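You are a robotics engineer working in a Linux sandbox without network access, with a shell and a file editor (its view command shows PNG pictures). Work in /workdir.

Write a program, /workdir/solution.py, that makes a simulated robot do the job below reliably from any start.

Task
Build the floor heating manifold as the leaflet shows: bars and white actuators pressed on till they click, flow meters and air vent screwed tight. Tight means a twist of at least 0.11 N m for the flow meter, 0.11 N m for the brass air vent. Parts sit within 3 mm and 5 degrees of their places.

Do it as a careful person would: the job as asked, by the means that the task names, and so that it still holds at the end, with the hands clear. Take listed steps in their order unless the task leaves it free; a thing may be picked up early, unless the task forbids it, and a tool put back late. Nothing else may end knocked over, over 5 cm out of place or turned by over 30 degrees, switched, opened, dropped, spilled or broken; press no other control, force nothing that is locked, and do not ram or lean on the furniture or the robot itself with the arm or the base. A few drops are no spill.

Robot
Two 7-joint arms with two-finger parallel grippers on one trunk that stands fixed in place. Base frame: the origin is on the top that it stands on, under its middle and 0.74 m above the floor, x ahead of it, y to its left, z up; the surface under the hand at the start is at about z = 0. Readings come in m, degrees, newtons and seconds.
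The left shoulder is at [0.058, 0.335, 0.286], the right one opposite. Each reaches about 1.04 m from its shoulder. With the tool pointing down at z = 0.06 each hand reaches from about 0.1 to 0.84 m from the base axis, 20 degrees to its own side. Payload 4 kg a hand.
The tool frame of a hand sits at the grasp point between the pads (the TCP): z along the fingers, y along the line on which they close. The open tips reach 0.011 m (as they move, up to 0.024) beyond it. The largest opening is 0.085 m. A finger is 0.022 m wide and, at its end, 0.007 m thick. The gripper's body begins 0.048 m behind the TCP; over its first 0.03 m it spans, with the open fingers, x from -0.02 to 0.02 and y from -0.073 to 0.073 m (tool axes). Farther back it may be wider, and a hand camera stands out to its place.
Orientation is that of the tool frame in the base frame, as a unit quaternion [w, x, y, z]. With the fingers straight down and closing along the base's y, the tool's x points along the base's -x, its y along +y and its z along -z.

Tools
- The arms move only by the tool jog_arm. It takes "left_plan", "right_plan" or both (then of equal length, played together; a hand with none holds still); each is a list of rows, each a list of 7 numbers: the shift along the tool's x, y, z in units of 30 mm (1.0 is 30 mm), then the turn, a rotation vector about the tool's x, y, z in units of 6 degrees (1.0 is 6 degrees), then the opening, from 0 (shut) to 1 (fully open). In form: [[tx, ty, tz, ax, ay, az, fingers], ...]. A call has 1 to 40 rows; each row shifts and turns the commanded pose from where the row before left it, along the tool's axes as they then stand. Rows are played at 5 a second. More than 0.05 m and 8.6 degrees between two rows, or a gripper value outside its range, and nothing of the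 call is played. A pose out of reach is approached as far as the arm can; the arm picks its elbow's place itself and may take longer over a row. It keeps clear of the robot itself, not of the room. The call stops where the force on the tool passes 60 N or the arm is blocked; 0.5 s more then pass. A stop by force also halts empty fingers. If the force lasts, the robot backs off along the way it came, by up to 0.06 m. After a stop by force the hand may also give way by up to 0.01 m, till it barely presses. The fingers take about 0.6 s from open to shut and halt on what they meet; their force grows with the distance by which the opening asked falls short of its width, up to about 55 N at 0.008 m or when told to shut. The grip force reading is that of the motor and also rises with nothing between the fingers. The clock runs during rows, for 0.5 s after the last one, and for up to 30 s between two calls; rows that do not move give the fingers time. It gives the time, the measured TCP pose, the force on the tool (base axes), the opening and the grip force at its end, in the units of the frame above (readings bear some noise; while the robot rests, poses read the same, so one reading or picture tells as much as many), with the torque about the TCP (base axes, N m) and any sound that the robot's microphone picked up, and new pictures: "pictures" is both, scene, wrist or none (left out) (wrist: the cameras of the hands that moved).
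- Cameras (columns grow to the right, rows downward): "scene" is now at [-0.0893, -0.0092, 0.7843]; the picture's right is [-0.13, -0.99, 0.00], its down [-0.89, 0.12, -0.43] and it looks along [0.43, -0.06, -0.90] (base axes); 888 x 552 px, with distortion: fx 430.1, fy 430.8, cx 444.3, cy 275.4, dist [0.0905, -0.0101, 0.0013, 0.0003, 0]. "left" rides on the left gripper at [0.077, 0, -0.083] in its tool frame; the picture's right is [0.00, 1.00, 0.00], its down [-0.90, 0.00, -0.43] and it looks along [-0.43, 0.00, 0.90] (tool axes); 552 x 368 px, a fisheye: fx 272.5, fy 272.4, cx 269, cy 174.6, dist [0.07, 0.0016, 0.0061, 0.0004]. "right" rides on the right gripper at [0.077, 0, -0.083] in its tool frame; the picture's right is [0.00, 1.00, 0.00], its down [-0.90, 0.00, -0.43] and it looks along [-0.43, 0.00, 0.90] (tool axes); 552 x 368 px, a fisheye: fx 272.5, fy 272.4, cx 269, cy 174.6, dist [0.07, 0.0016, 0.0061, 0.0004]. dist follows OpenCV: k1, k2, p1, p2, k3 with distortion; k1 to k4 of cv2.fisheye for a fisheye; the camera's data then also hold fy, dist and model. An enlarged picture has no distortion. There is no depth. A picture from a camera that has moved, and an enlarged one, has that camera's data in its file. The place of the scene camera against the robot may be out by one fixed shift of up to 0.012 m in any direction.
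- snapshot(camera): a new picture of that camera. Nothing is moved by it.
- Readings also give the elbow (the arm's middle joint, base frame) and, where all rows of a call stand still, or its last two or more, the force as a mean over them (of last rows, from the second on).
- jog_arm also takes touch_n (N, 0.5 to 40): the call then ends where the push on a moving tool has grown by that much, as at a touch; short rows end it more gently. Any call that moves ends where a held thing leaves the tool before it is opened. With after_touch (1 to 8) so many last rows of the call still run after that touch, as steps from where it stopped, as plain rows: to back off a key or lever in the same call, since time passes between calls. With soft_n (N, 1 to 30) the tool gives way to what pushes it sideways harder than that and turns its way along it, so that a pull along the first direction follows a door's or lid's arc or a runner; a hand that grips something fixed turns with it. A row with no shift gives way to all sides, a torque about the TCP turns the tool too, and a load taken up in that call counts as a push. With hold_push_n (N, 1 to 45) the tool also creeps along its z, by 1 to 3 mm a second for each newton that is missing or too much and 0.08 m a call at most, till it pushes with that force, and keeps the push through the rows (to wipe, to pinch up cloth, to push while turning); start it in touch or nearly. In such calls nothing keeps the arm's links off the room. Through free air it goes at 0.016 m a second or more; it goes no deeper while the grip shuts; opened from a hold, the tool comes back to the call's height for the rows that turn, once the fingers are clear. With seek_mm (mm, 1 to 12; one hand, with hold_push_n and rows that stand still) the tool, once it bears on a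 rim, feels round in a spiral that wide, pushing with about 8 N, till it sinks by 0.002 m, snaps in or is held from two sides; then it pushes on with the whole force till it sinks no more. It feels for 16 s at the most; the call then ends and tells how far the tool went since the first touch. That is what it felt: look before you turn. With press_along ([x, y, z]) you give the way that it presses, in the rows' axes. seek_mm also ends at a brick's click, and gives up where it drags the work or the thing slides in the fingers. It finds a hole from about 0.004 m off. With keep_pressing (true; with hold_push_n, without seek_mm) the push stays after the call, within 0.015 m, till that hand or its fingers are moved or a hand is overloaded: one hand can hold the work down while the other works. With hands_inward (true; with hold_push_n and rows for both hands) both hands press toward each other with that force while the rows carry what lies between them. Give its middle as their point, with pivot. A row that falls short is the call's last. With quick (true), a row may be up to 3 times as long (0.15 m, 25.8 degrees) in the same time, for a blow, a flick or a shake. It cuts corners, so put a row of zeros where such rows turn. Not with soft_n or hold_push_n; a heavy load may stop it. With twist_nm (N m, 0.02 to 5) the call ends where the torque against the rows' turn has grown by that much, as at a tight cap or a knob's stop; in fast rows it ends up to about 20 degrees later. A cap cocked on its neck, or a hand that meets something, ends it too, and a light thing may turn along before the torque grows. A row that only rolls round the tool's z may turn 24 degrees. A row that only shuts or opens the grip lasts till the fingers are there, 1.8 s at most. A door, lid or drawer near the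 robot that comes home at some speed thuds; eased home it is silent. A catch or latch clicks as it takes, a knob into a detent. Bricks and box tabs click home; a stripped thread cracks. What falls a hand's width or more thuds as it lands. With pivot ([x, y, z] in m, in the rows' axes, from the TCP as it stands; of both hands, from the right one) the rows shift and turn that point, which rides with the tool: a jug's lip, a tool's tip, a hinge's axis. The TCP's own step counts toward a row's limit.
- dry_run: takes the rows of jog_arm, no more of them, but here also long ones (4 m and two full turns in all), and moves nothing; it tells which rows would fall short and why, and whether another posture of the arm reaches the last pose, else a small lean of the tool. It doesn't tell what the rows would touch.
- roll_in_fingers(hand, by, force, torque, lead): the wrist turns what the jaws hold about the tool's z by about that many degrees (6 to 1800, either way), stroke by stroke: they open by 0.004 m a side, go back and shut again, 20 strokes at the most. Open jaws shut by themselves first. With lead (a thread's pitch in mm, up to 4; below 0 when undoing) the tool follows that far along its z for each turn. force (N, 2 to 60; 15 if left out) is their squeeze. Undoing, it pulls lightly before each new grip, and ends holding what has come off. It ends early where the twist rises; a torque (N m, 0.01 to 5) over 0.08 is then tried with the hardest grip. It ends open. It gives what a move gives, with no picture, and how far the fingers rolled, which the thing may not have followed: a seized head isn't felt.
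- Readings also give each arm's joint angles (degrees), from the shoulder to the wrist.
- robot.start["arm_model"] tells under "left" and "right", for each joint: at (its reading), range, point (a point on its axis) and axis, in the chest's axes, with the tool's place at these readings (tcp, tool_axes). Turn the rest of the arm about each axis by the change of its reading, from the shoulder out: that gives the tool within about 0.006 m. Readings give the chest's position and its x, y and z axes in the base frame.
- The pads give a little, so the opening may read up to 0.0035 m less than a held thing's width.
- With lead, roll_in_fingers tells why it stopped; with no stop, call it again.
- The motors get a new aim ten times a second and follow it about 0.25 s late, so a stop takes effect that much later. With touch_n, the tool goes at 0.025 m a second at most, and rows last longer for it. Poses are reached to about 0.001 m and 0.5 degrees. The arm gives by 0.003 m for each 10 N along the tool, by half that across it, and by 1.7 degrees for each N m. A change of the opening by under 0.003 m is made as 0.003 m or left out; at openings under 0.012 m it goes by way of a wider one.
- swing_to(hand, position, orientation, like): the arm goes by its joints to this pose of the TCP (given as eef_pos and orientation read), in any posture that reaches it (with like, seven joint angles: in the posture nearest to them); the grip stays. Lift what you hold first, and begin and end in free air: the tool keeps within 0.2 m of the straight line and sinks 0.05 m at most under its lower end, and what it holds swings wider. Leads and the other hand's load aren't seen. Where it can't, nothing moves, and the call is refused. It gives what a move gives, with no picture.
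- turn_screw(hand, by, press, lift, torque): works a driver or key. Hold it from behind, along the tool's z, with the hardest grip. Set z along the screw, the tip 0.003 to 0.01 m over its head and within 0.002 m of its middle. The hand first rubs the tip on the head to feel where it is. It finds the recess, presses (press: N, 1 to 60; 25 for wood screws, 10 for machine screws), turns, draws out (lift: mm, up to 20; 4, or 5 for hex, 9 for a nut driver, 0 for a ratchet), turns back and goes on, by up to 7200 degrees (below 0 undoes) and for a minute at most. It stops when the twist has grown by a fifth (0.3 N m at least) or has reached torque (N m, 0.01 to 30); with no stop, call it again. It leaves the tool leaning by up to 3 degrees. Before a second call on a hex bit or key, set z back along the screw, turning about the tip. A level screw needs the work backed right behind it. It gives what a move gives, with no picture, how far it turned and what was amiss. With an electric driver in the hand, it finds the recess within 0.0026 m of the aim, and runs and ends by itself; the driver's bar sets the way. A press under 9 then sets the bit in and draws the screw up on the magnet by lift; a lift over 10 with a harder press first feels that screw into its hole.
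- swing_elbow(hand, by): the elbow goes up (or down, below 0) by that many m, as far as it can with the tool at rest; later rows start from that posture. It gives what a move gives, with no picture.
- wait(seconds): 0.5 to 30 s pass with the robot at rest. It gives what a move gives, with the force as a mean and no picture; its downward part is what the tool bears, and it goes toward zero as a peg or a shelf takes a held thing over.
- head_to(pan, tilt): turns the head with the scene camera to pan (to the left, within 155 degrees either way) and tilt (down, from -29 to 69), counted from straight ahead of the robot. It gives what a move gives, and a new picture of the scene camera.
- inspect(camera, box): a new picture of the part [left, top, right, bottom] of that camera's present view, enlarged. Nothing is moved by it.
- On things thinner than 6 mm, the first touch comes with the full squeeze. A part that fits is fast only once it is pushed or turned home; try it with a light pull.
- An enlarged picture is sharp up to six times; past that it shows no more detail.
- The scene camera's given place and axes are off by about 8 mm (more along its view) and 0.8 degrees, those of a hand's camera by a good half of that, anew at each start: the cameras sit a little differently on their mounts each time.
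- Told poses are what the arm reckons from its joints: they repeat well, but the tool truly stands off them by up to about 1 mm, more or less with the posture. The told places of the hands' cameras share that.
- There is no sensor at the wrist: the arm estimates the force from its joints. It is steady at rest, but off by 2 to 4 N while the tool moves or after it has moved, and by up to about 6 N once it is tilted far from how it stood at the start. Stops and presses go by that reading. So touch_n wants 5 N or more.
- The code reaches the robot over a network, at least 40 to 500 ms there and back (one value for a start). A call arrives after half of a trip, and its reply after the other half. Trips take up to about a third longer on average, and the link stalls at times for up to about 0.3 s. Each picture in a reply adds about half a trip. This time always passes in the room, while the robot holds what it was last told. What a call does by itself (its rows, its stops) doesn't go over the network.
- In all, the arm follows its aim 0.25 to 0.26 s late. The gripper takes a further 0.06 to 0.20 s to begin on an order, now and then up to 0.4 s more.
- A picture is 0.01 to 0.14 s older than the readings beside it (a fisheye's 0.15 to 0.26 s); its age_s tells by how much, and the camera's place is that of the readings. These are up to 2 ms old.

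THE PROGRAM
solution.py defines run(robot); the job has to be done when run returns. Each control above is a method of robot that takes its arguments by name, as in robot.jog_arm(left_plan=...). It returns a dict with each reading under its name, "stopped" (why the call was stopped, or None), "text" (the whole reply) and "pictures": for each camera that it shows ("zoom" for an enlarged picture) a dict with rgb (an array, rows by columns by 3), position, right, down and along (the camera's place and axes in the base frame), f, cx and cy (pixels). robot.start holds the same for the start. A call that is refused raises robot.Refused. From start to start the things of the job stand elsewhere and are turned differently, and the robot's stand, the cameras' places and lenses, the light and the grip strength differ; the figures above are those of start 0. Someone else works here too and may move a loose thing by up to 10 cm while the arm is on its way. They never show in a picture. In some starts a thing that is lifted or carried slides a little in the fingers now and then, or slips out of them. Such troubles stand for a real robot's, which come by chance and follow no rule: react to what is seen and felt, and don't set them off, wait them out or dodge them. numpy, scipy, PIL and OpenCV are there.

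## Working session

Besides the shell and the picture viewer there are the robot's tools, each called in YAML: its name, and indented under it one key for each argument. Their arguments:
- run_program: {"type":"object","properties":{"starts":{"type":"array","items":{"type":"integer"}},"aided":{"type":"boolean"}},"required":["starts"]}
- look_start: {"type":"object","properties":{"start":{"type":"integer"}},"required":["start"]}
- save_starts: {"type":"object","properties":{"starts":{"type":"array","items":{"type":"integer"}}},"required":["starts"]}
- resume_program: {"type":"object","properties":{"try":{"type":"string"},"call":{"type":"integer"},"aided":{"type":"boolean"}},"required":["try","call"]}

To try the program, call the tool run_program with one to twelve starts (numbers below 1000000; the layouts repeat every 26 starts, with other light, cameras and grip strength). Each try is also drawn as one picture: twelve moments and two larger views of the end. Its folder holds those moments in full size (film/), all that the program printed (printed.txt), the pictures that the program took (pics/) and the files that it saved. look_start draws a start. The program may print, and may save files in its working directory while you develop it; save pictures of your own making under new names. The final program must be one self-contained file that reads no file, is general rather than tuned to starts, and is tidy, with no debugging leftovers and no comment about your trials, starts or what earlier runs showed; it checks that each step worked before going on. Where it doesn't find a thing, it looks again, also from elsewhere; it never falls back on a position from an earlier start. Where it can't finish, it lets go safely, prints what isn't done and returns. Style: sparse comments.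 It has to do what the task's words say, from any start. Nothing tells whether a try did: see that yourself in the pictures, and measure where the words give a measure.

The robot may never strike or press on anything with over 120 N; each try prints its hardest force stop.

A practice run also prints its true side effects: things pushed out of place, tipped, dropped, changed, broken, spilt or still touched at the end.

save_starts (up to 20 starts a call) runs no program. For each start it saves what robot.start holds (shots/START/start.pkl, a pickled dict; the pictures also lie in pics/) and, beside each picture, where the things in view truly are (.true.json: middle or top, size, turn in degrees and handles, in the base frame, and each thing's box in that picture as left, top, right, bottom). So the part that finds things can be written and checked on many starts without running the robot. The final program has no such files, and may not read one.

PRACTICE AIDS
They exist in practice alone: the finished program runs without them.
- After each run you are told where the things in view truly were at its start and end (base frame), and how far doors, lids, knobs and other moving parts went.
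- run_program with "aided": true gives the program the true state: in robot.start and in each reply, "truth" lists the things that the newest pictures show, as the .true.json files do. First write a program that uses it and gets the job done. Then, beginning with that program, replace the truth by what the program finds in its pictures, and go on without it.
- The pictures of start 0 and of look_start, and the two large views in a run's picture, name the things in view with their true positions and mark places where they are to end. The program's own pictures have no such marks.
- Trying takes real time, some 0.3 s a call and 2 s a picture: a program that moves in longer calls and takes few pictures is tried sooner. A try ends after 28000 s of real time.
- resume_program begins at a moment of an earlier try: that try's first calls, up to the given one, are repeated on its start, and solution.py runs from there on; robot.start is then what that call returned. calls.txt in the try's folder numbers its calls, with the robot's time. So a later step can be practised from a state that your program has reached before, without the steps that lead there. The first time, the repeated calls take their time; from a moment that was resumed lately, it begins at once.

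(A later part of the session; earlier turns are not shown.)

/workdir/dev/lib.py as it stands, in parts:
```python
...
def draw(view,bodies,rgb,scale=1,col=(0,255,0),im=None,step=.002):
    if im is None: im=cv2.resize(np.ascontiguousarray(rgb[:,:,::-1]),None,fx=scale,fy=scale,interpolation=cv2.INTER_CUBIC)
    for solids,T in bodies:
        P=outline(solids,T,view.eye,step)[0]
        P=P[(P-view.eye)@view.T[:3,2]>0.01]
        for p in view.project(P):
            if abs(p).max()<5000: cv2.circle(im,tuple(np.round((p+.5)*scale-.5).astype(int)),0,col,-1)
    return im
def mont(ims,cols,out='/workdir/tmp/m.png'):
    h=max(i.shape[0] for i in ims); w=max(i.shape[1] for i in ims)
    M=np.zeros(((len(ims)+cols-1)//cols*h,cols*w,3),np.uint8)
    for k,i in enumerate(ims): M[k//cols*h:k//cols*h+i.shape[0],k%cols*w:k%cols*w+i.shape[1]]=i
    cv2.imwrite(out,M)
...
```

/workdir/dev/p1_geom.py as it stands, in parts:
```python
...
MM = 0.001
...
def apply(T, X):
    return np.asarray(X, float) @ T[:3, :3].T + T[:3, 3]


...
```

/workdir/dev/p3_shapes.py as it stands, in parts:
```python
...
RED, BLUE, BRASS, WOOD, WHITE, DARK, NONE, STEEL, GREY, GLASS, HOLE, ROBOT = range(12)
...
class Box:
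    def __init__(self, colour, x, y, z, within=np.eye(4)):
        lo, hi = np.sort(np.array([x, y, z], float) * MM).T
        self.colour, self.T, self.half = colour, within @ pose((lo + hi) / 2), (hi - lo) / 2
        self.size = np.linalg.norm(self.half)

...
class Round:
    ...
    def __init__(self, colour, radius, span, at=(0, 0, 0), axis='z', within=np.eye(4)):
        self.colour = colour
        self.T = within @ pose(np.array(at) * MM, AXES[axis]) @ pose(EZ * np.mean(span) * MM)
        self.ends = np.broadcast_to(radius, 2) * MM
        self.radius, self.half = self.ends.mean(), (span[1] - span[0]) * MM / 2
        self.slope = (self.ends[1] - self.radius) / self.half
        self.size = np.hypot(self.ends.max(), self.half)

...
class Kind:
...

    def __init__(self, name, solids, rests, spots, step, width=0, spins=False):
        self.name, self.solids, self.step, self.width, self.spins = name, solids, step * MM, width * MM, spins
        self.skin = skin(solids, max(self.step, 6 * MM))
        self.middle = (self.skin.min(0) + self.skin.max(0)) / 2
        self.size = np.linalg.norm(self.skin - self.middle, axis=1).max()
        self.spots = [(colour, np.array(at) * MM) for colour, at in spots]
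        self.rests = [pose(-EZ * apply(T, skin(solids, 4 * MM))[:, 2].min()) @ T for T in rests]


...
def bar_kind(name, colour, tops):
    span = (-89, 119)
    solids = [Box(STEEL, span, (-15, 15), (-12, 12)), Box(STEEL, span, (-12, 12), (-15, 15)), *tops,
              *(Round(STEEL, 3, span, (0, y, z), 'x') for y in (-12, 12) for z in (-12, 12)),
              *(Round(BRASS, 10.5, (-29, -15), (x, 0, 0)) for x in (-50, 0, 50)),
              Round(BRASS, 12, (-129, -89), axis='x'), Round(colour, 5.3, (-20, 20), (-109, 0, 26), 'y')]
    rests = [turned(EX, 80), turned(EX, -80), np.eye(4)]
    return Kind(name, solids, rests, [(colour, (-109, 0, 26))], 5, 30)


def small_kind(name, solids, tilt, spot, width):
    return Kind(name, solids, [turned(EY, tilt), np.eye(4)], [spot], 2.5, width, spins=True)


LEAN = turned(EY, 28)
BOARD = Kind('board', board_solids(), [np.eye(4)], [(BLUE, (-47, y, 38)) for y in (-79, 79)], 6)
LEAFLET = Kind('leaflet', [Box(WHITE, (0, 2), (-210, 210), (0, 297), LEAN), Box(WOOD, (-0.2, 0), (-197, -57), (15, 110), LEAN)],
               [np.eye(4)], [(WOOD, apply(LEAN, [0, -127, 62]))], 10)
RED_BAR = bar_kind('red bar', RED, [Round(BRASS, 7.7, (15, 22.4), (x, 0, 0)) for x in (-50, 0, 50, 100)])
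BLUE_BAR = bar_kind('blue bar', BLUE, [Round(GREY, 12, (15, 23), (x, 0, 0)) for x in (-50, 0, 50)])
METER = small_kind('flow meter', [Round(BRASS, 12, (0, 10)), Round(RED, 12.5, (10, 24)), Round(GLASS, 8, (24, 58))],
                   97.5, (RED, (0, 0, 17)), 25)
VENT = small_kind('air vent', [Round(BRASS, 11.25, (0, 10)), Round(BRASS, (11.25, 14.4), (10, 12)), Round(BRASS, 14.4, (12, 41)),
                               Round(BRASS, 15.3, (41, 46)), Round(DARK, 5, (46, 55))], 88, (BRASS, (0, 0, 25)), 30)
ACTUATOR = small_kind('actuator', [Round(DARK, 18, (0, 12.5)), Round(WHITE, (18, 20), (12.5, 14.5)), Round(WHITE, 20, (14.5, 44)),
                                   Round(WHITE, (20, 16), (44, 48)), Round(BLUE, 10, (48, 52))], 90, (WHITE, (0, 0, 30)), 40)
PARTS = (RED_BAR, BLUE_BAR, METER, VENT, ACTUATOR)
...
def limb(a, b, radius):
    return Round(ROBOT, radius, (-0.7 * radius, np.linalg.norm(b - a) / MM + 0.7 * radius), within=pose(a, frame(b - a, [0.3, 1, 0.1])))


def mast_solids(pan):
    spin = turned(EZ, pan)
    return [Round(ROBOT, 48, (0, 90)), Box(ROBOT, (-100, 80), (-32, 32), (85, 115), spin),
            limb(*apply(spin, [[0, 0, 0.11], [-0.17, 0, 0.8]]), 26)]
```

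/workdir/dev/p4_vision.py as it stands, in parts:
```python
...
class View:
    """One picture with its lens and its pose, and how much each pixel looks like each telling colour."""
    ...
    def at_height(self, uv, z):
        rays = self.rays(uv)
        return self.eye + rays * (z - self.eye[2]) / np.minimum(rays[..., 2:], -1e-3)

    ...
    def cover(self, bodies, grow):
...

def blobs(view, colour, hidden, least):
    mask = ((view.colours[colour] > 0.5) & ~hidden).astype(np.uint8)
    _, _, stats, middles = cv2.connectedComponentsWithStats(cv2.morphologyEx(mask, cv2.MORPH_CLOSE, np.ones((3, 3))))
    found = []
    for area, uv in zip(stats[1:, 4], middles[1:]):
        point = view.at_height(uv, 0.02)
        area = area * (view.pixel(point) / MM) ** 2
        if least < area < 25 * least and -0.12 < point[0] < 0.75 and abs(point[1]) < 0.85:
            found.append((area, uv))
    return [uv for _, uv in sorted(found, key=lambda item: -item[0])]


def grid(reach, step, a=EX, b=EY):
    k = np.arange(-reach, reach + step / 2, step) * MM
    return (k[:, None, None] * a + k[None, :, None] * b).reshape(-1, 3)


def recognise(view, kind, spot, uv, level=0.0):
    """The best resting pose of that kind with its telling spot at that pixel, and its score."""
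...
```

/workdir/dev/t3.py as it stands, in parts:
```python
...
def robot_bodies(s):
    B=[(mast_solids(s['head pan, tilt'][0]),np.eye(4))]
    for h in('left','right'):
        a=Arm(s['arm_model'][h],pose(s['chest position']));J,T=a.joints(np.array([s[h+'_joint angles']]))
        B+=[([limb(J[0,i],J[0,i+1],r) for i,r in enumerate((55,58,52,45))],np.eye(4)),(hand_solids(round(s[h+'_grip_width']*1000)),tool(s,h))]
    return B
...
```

View /workdir/tmp/m.png

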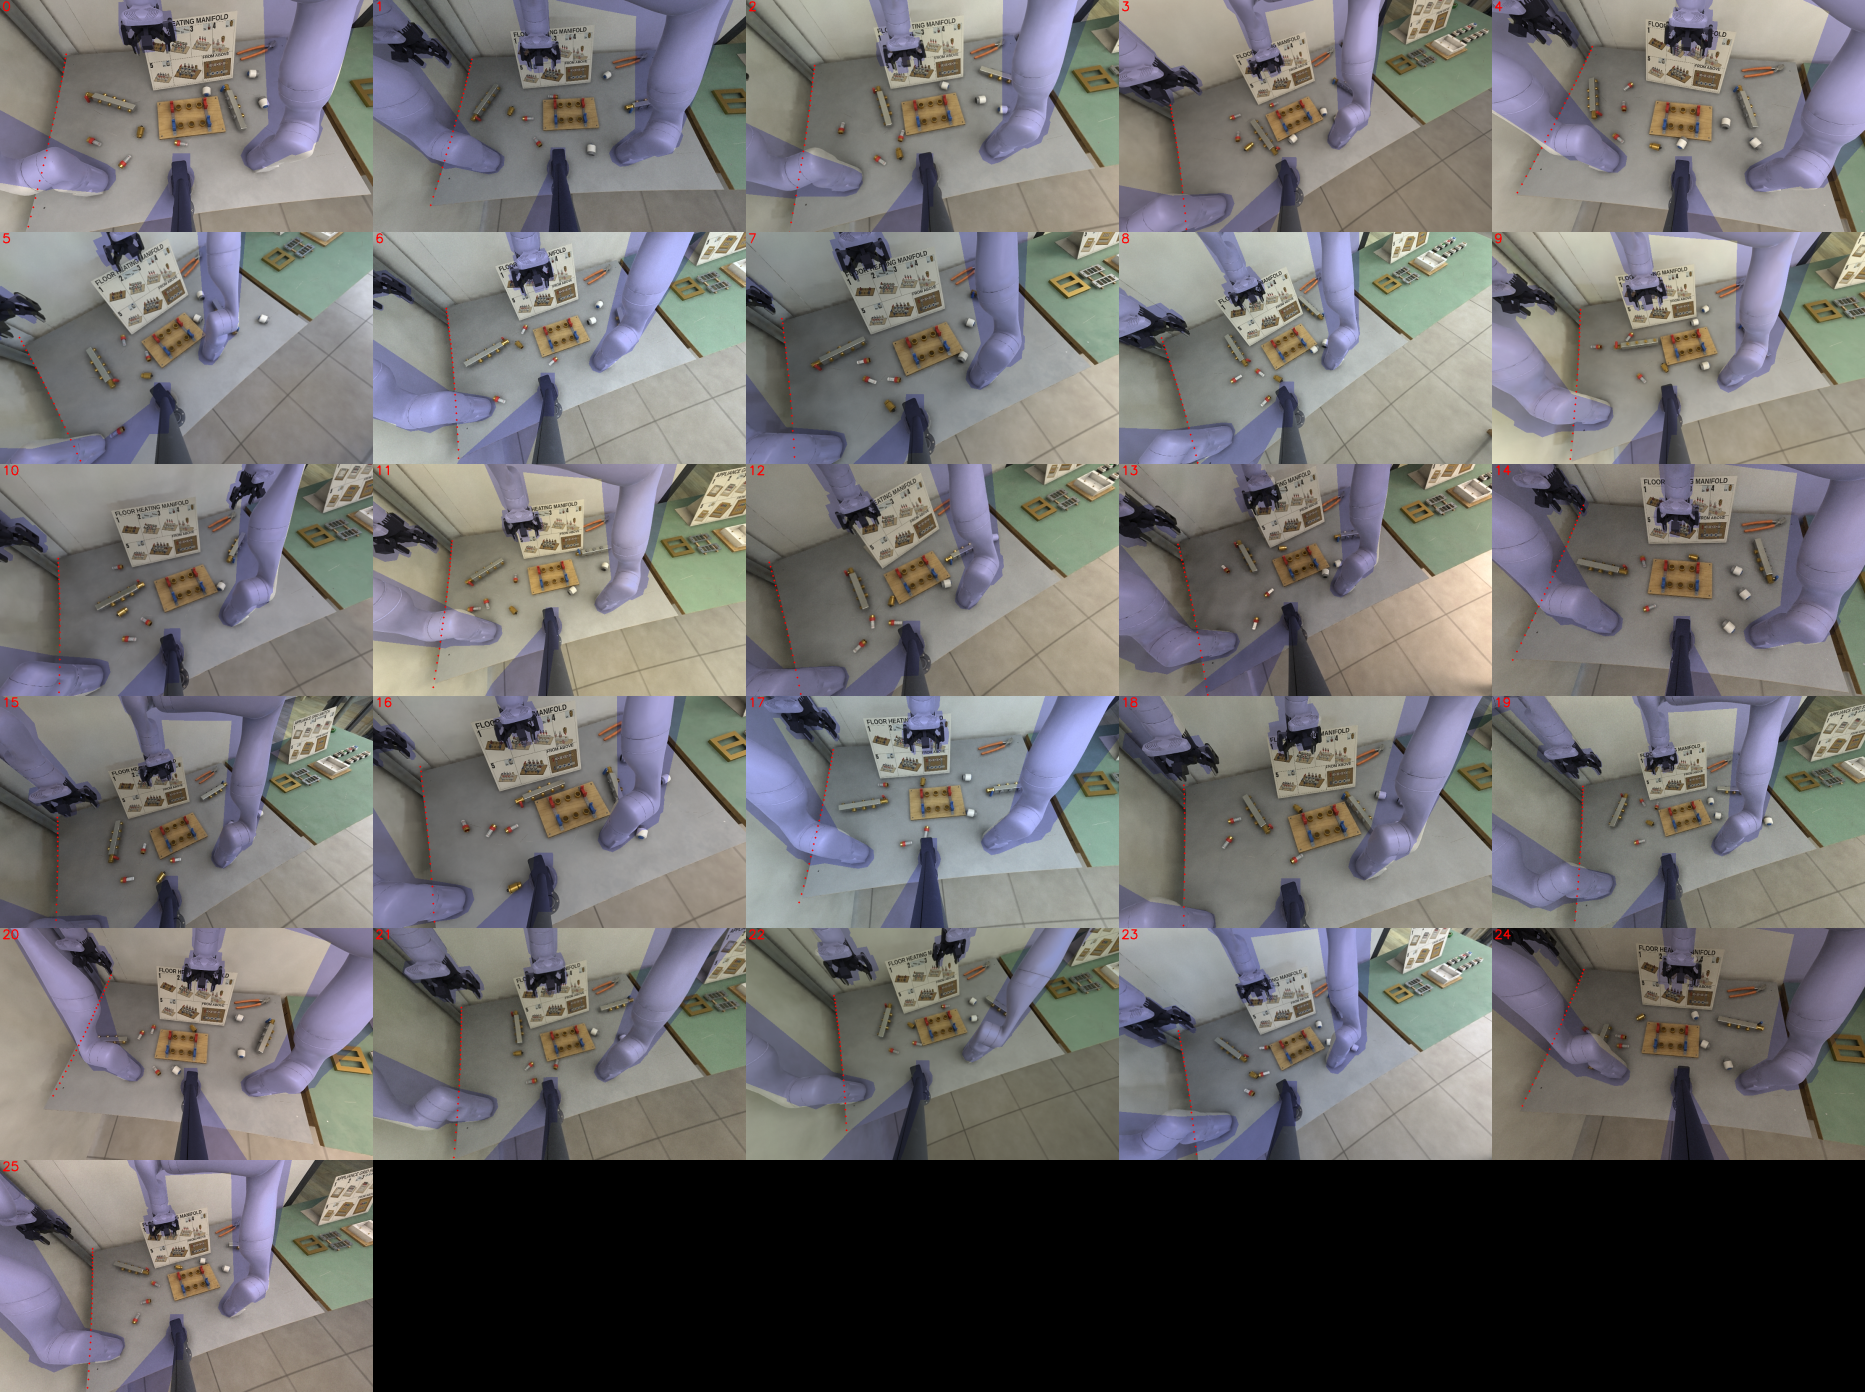

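```bash
cd /workdir; python3 - <<'E'
s=open('dev/p3_shapes.py').read()
s=s.replace("limb(*apply(spin, [[0, 0, 0.11], [-0.17, 0, 0.8]]), 26)]","limb(*apply(spin, [[0, 0, 0.11], [-0.11, 0, 0.55]]), 26)]")
s=s.replace("def __init__(self, name, solids, rests, spots, step, width=0, spins=False):","def __init__(self, name, solids, rests, spots, area, step, width=0, spins=False):")
s=s.replace("self.name, self.solids, self.step, self.width, self.spins = name, solids, step * MM, width * MM, spins","self.name, self.solids, self.area, self.spins = name, solids, area, spins\n        self.step, self.width = step * MM, width * MM")
s=s.replace("[(colour, (-109, 0, 26))], 5, 30)","[(colour, (-109, 0, 26))], 350, 5, 30)")
s=s.replace("def small_kind(name, solids, tilt, spot, width):","def small_kind(name, solids, tilt, spot, area, width):").replace("[spot], 2.5,","[spot], area, 2.5,")
s=s.replace("for y in (-79, 79)], 6)","for y in (-79, 79)], 800, 6)").replace("62]))], 10)","62]))], 7000, 10)")
s=s.replace("(RED, (0, 0, 17)), 25)","(RED, (0, 0, 17)), 350, 25)").replace("(0, 0, 25)), 30)","(0, 0, 25)), 1100, 30)").replace("(0, 0, 30)), 40)","(0, 0, 30)), 1200, 40)")
open('dev/p3_shapes.py','w').write(s)
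s=open('dev/p4_vision.py').read()
a=s.index('def blobs');b=s.index('def grid')
s=s[:a]+'''def blobs(view, colour, height, area, hidden):
    """Patches of that colour and about that area (mm squared) over the table, the likeliest first."""
    mask = ((view.colours[colour] > 0.5) & ~hidden).astype(np.uint8)
    _, _, stats, middles = cv2.connectedComponentsWithStats(cv2.morphologyEx(mask, cv2.MORPH_CLOSE, np.ones((3, 3))))
    points = view.at_height(middles, height)
    size = stats[:, 4] * (np.linalg.norm(points - view.eye, axis=1) / view.f[0] / MM) ** 2 / area
    keep = (size > 0.2) & (size < 3) & (np.abs(points[:, 0] - 0.3) < 0.42) & (np.abs(points[:, 1]) < 0.85)
    keep[0] = False
    return middles[keep][np.argsort(np.abs(np.log(size[keep])))]


'''+s[b:]
open('dev/p4_vision.py','w').write(s)
E
cat > dev/t4.py <<'E'
exec(open('/workdir/dev/t3.py').read().split("if __name__")[0])
NAMES={'red manifold bar':RED_BAR,'blue manifold bar':BLUE_BAR,'flow meter':METER,'valve actuator':ACTUATOR,'brass air vent':VENT,'manifold leaflet':LEAFLET}
def spot(v,th):
    found=[];hid=v.cover(v.robot,0)
    for group in ([BOARD],[LEAFLET],[RED_BAR,BLUE_BAR],[METER,VENT,ACTUATOR]):
        c=[]
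        for kind in group:
            for colour,at in kind.spots:
                for uv in blobs(v,colour,apply(kind.rests[0],at)[2],kind.area,hid):
                    sc,T=recognise(v,kind,at,uv)
                    if T is not None: c.append((sc,kind,T))
        c.sort(key=lambda a:-a[0]);acc=[]
        for sc,kind,T in c:
            m=apply(T,kind.middle)
            t=[a for a in th if NAMES[a['name']] is kind];t=min(t,key=lambda a:np.linalg.norm(a['centre']-m)) if t else None
            ok=kind is BOARD and not acc or t is not None and np.linalg.norm((t['centre']-m)[:2])<.06
            d=T[:3,2] if kind.spins else T[:3,0]
            if sc>.2: print(f"  {'ok ' if ok else 'BAD'} {kind.name} {sc:.2f}",(m*1000).round(),t and ((m-t['centre'])*1000).round(),t and round((np.degrees(np.arctan2(d[1],d[0]))-t['yaw']+180)%360-180), 'up' if T[2,2]>.9 and kind in PARTS else '')
            if ok and all(np.linalg.norm(m-apply(U,k.middle))>.02 for k,U in acc): acc.append((kind,T))
        found+=acc
        hid=hid|v.cover([(k.solids,T) for k,T in acc],3*MM)
    return found
if __name__=='__main__':
  ims=[]
  for i in map(int,sys.argv[2:]):
    s=pickle.load(open(f'shots/{i}/start.pkl','rb'));B=robot_bodies(s);c=sys.argv[1]
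    v=View(s['pictures'][c],robot=B);t0=time.time()
    th=json.load(open(f'shots/{i}/pics/000_{c}.true.json'))['things']
    print(i);F=spot(v,th);print('  time',round(time.time()-t0,1),len(F))
    ims.append(draw(v,[(k.solids,T) for k,T in F],s['pictures'][c]['rgb'],step=.004))
  mont(ims,2)
E
python3 dev/t4.py scene 0 4 9 14 17 22
```

```text
0
  ok  board 0.55 [275. -72.  27.] None None 
  BAD board 0.55 [275. -72.  27.] None None 
  BAD board 0.30 [276.  87.  27.] None None 
  BAD board 0.22 [ 272. -230.   27.] None None 
  ok  leaflet 0.50 [ 532. -113.  132.] [-44.  -1.  -1.] 90 
  BAD leaflet 0.42 [ 479. -372.  132.] [ -97. -260.   -1.] -87 
  BAD leaflet 0.41 [ 457. -209.  132.] [-119.  -97.   -1.] -81 
  BAD leaflet 0.30 [642. -88. 132.] [66. 24. -1.] -91 
  BAD leaflet 0.23 [ 427. -240.  132.] [-149. -128.   -1.] 164 
  ok  red bar 0.81 [400. 298.  17.] [-15.   6.  -1.] 0 
  ok  blue bar 0.70 [ 299. -286.   17.] [-20.   2.  -1.] 0 
  BAD red bar 0.26 [185. 172.  17.] [-230. -120.   -1.] 72 
  BAD blue bar 0.25 [ 269. -322.   17.] [-50. -34.  -1.] -106 
  BAD blue bar 0.24 [346. -64.  17.] [ 27. 224.  -1.] -95 
  BAD red bar 0.22 [209. -96.  17.] [-206. -388.   -1.] 46 
  ok  air vent 0.85 [227. 160.  15.] [-18.   4.  -0.] 179 
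  ok  flow meter 0.81 [207. 356.  12.] [-17.   7.  -0.] 0 
  ok  flow meter 0.69 [104. 224.  12.] [-19.   5.  -0.] -3 
  ok  actuator 0.68 [ 298. -431.   20.] [-23.   1.   0.] -180 
  ok  flow meter 0.68 [147. -14.  12.] [-21.   4.  -0.] -4 
  ok  actuator 0.66 [ 400. -173.   20.] [-21.   2.   0.] 91 
  ok  actuator 0.53 [ 472. -427.   20.] [-23.   3.   0.] 179 
  BAD air vent 0.28 [156.   2.  28.] [ -89. -154.   13.] -167 up
  BAD air vent 0.26 [ 92. 235.  28.] [-153.   79.   13.] -167 up
  time 16.6 11
4
  ok  board 0.55 [290.  36.  27.] None None 
  BAD board 0.55 [290.  36.  27.] None None 
  BAD board 0.25 [ 290. -122.   27.] None None 
  BAD board 0.24 [290. 195.  27.] None None 
  ok  leaflet 0.53 [570.  50. 132.] [-26.  13.  -1.] 91 
  BAD leaflet 0.25 [ 553. -641.  132.] [ -43. -678.   -1.] -84 
  BAD leaflet 0.25 [385. -89. 132.] [-211. -126.   -1.] -128 
  BAD leaflet 0.24 [487. -24. 132.] [-109.  -61.   -1.] -92 
  ok  red bar 0.76 [362. 513.  17.] [-5. 15. -1.] -1 
  ok  blue bar 0.73 [ 405. -287.   17.] [-3.  7. -1.] 0 
  BAD red bar 0.31 [486. 241.  17.] [ 119. -257.   -1.] -84 
  BAD red bar 0.25 [155. 219.  17.] [-212. -279.   -1.] -102 
  BAD blue bar 0.25 [216. 107.  17.] [-192.  401.   -1.] -162 
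  ok  flow meter 0.80 [156. 325.  12.] [-6. 12. -0.] 0 
  ok  flow meter 0.76 [460. 357.  12.] [-2. 14. -0.] -3 
  ok  air vent 0.76 [134. 143.  15.] [-7. 12. -0.] 179 
  ok  flow meter 0.73 [332. 348.  12.] [-6. 13. -0.] 1 
  ok  actuator 0.67 [163.  22.  20.] [-7. 10.  0.] -90 
  ok  actuator 0.51 [ 291. -183.   20.] [-5.  8.  0.] 180 
  ok  actuator 0.47 [ 204. -317.   20.] [-6.  7.  0.] 179 
  BAD air vent 0.33 [487. 353.  15.] [346. 222.  -0.] -48 
  BAD air vent 0.29 [305. 328.  28.] [164. 197.  13.] -82 up
  BAD air vent 0.23 [158. 340.  15.] [ 17. 209.  -0.] 143 
  time 13.4 11
9
  ok  board 0.47 [ 310. -177.   27.] None None 
  BAD board 0.47 [ 310. -177.   27.] None None 
  BAD board 0.24 [311. -20.  27.] None None 
  BAD board 0.20 [ 217. -177.   27.] None None 
  ok  leaflet 0.46 [582. -85. 132.] [-3. -4. -1.] 90 
  BAD leaflet 0.41 [ 500. -318.  132.] [ -85. -237.   -1.] -80 
  BAD leaflet 0.29 [ 513. -407.  132.] [ -72. -326.   -1.] -68 
  ok  red bar 0.73 [379. 110.  30.] [15. -6.  0.] 0 up
  BAD red bar 0.35 [388.  54.  17.] [ 24. -62. -13.] -20 
  BAD blue bar 0.33 [ 590. -259.   17.] [357. 305.  -1.] -153 
  BAD red bar 0.29 [391. 209.  30.] [27. 93.  0.] -2 up
  BAD red bar 0.21 [93. 50. 30.] [-271.  -66.    0.] -53 up
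  ok  flow meter 0.75 [450. 149.  12.] [14. -6. -0.] 0 
  ok  flow meter 0.74 [178. 112.  12.] [16. -8. -0.] 0 
  ok  air vent 0.74 [207. -16.  15.] [17. -5. -0.] -98 
  ok  flow meter 0.65 [429. 332.  12.] [ 14. -12.  -0.] 0 
  ok  actuator 0.61 [ 537. -364.   20.] [15. -1.  0.] -179 
  ok  actuator 0.48 [ 160. -228.   20.] [18. -3.  0.] 179 
  ok  actuator 0.42 [ 442. -262.   20.] [ 7. -3. -0.] -121 
  BAD air vent 0.31 [420. 319.  15.] [230. 330.  -0.] 119 
  BAD air vent 0.28 [480. 140.  15.] [290. 151.  -0.] -101 
  BAD actuator 0.25 [437. 145.  20.] [  2. 404.   0.] -67 
  BAD air vent 0.21 [192. 119.  28.] [  2. 130.  13.] -119 up
  BAD actuator 0.21 [-65. -76.  20.] [-207.  149.    0.] -93 
  BAD actuator 0.21 [425. 335.  20.] [-10. 594.   0.] -37 
  time 12.7 10
14
  ok  board 0.54 [297.  24.  27.] None None 
  BAD board 0.54 [297.  24.  27.] None None 
  BAD board 0.25 [301. 184.  27.] None None 
  BAD board 0.24 [ 296. -135.   27.] None None 
  ok  leaflet 0.44 [597.   8. 132.] [ -6. -10.  -1.] 87 
  BAD leaflet 0.31 [ 528. -242.  132.] [ -75. -260.   -1.] -88 
  ok  red bar 0.77 [324. 414.  17.] [ 7.  2. -1.] 0 
  ok  blue bar 0.71 [ 423. -387.   17.] [  1. -10.  -1.] -1 
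  BAD red bar 0.36 [194.  79.  17.] [-123. -333.   -1.] -146 
  BAD red bar 0.23 [349. 116.  17.] [  32. -296.   -1.] -176 
  ok  flow meter 0.80 [373. 224.  12.] [ 4. -0. -0.] 0 
  ok  flow meter 0.72 [133. 155.  12.] [-0.  1. -0.] -3 
  ok  air vent 0.67 [418. -37.  15.] [ 4. -4. -0.] -179 
  ok  actuator 0.56 [ 230. -275.   20.] [-2. -6.  0.] -180 
  ok  actuator 0.50 [  75. -195.   20.] [-3. -3.  0.] 180 
  ok  actuator 0.45 [ 352. -249.   20.] [ 1. -7.  0.] 180 
  BAD air vent 0.23 [121. 169.  28.] [-293.  202.   13.] -77 up
  time 12.6 10
17
  ok  board 0.52 [308. -66.  27.] None None 
  BAD board 0.52 [308. -66.  27.] None None 
  BAD board 0.27 [308.  92.  27.] None None 
  BAD board 0.21 [214. -65.  27.] None None 
  ok  leaflet 0.47 [580.  43. 132.] [-3.  9. -1.] 89 
  BAD leaflet 0.27 [ 634. -749.  132.] [  51. -783.   -1.] -77 
  BAD leaflet 0.26 [ 494. -191.  132.] [ -89. -225.   -1.] -84 
  BAD leaflet 0.22 [ 498. -274.  132.] [ -85. -308.   -1.] -77 
  ok  red bar 0.67 [327. 324.  17.] [14.  7. -1.] 1 
  ok  blue bar 0.55 [ 349. -476.   17.] [13. 15. -1.] -1 
  ok  red bar 0.34 [341. 267.  17.] [ 28. -50.  -1.] 46 
  BAD red bar 0.27 [ 6. 53. 17.] [-307. -264.   -1.] 111 
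  BAD red bar 0.21 [241.  -9.  30.] [ -72. -326.   12.] -99 up
  ok  air vent 0.77 [448.  -0.  15.] [15.  8. -0.] -179 
  ok  flow meter 0.72 [139.   5.  12.] [13.  7. -0.] 0 
  ok  flow meter 0.69 [ 91. 107.  12.] [13.  5. -0.] -2 
  BAD air vent 0.50 [ 688. -687.   15.] [ 255. -679.   -0.] -164 
  ok  actuator 0.48 [ 447. -261.   20.] [13. 11.  0.] -178 
  ok  actuator 0.42 [ 222. -233.   20.] [16. 19.  0.] -91 
  time 14.9 10
22
  ok  board 0.49 [ 285. -202.   27.] None None 
  BAD board 0.49 [ 285. -202.   27.] None None 
  BAD board 0.24 [285. -44.  27.] None None 
  BAD leaflet 0.66 [ 648. -203.  132.] [73. 21. -1.] -91 
  ok  leaflet 0.52 [ 541. -206.  132.] [-34.  18.  -1.] 90 
  BAD leaflet 0.37 [ 461. -302.  132.] [-114.  -78.   -1.] -83 
  BAD leaflet 0.26 [ 653. -371.  132.] [  78. -147.   -1.] -16 
  BAD leaflet 0.21 [ 475. -851.  132.] [-100. -627.   -1.] -113 
  ok  red bar 0.67 [439. 123.  17.] [-3. 22. -1.] -1 
  BAD red bar 0.37 [ 329. -344.   17.] [-113. -445.   -1.] 80 
  BAD red bar 0.34 [ 223. -124.   17.] [-219. -225.   -1.] 130 
  BAD red bar 0.21 [323. 131.  17.] [-119.   30.   -1.] -141 
  ok  flow meter 0.75 [216. -25.  12.] [-7. 22. -0.] 3 
  ok  flow meter 0.73 [214. 120.  12.] [-5. 22. -0.] 2 
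  ok  air vent 0.68 [347. -23.  15.] [-6. 23. -0.] 179 
  ok  flow meter 0.64 [ 420. -287.   12.] [-10.  23.  -0.] 5 
  ok  actuator 0.50 [ 264. -427.   20.] [-12.  24.   0.] 180 
  ok  actuator 0.47 [ 392. -475.   20.] [-15.  24.   0.] 179 
  BAD air vent 0.37 [ 436. -272.   15.] [  83. -226.   -0.] -40 
  time 12.1 9
```

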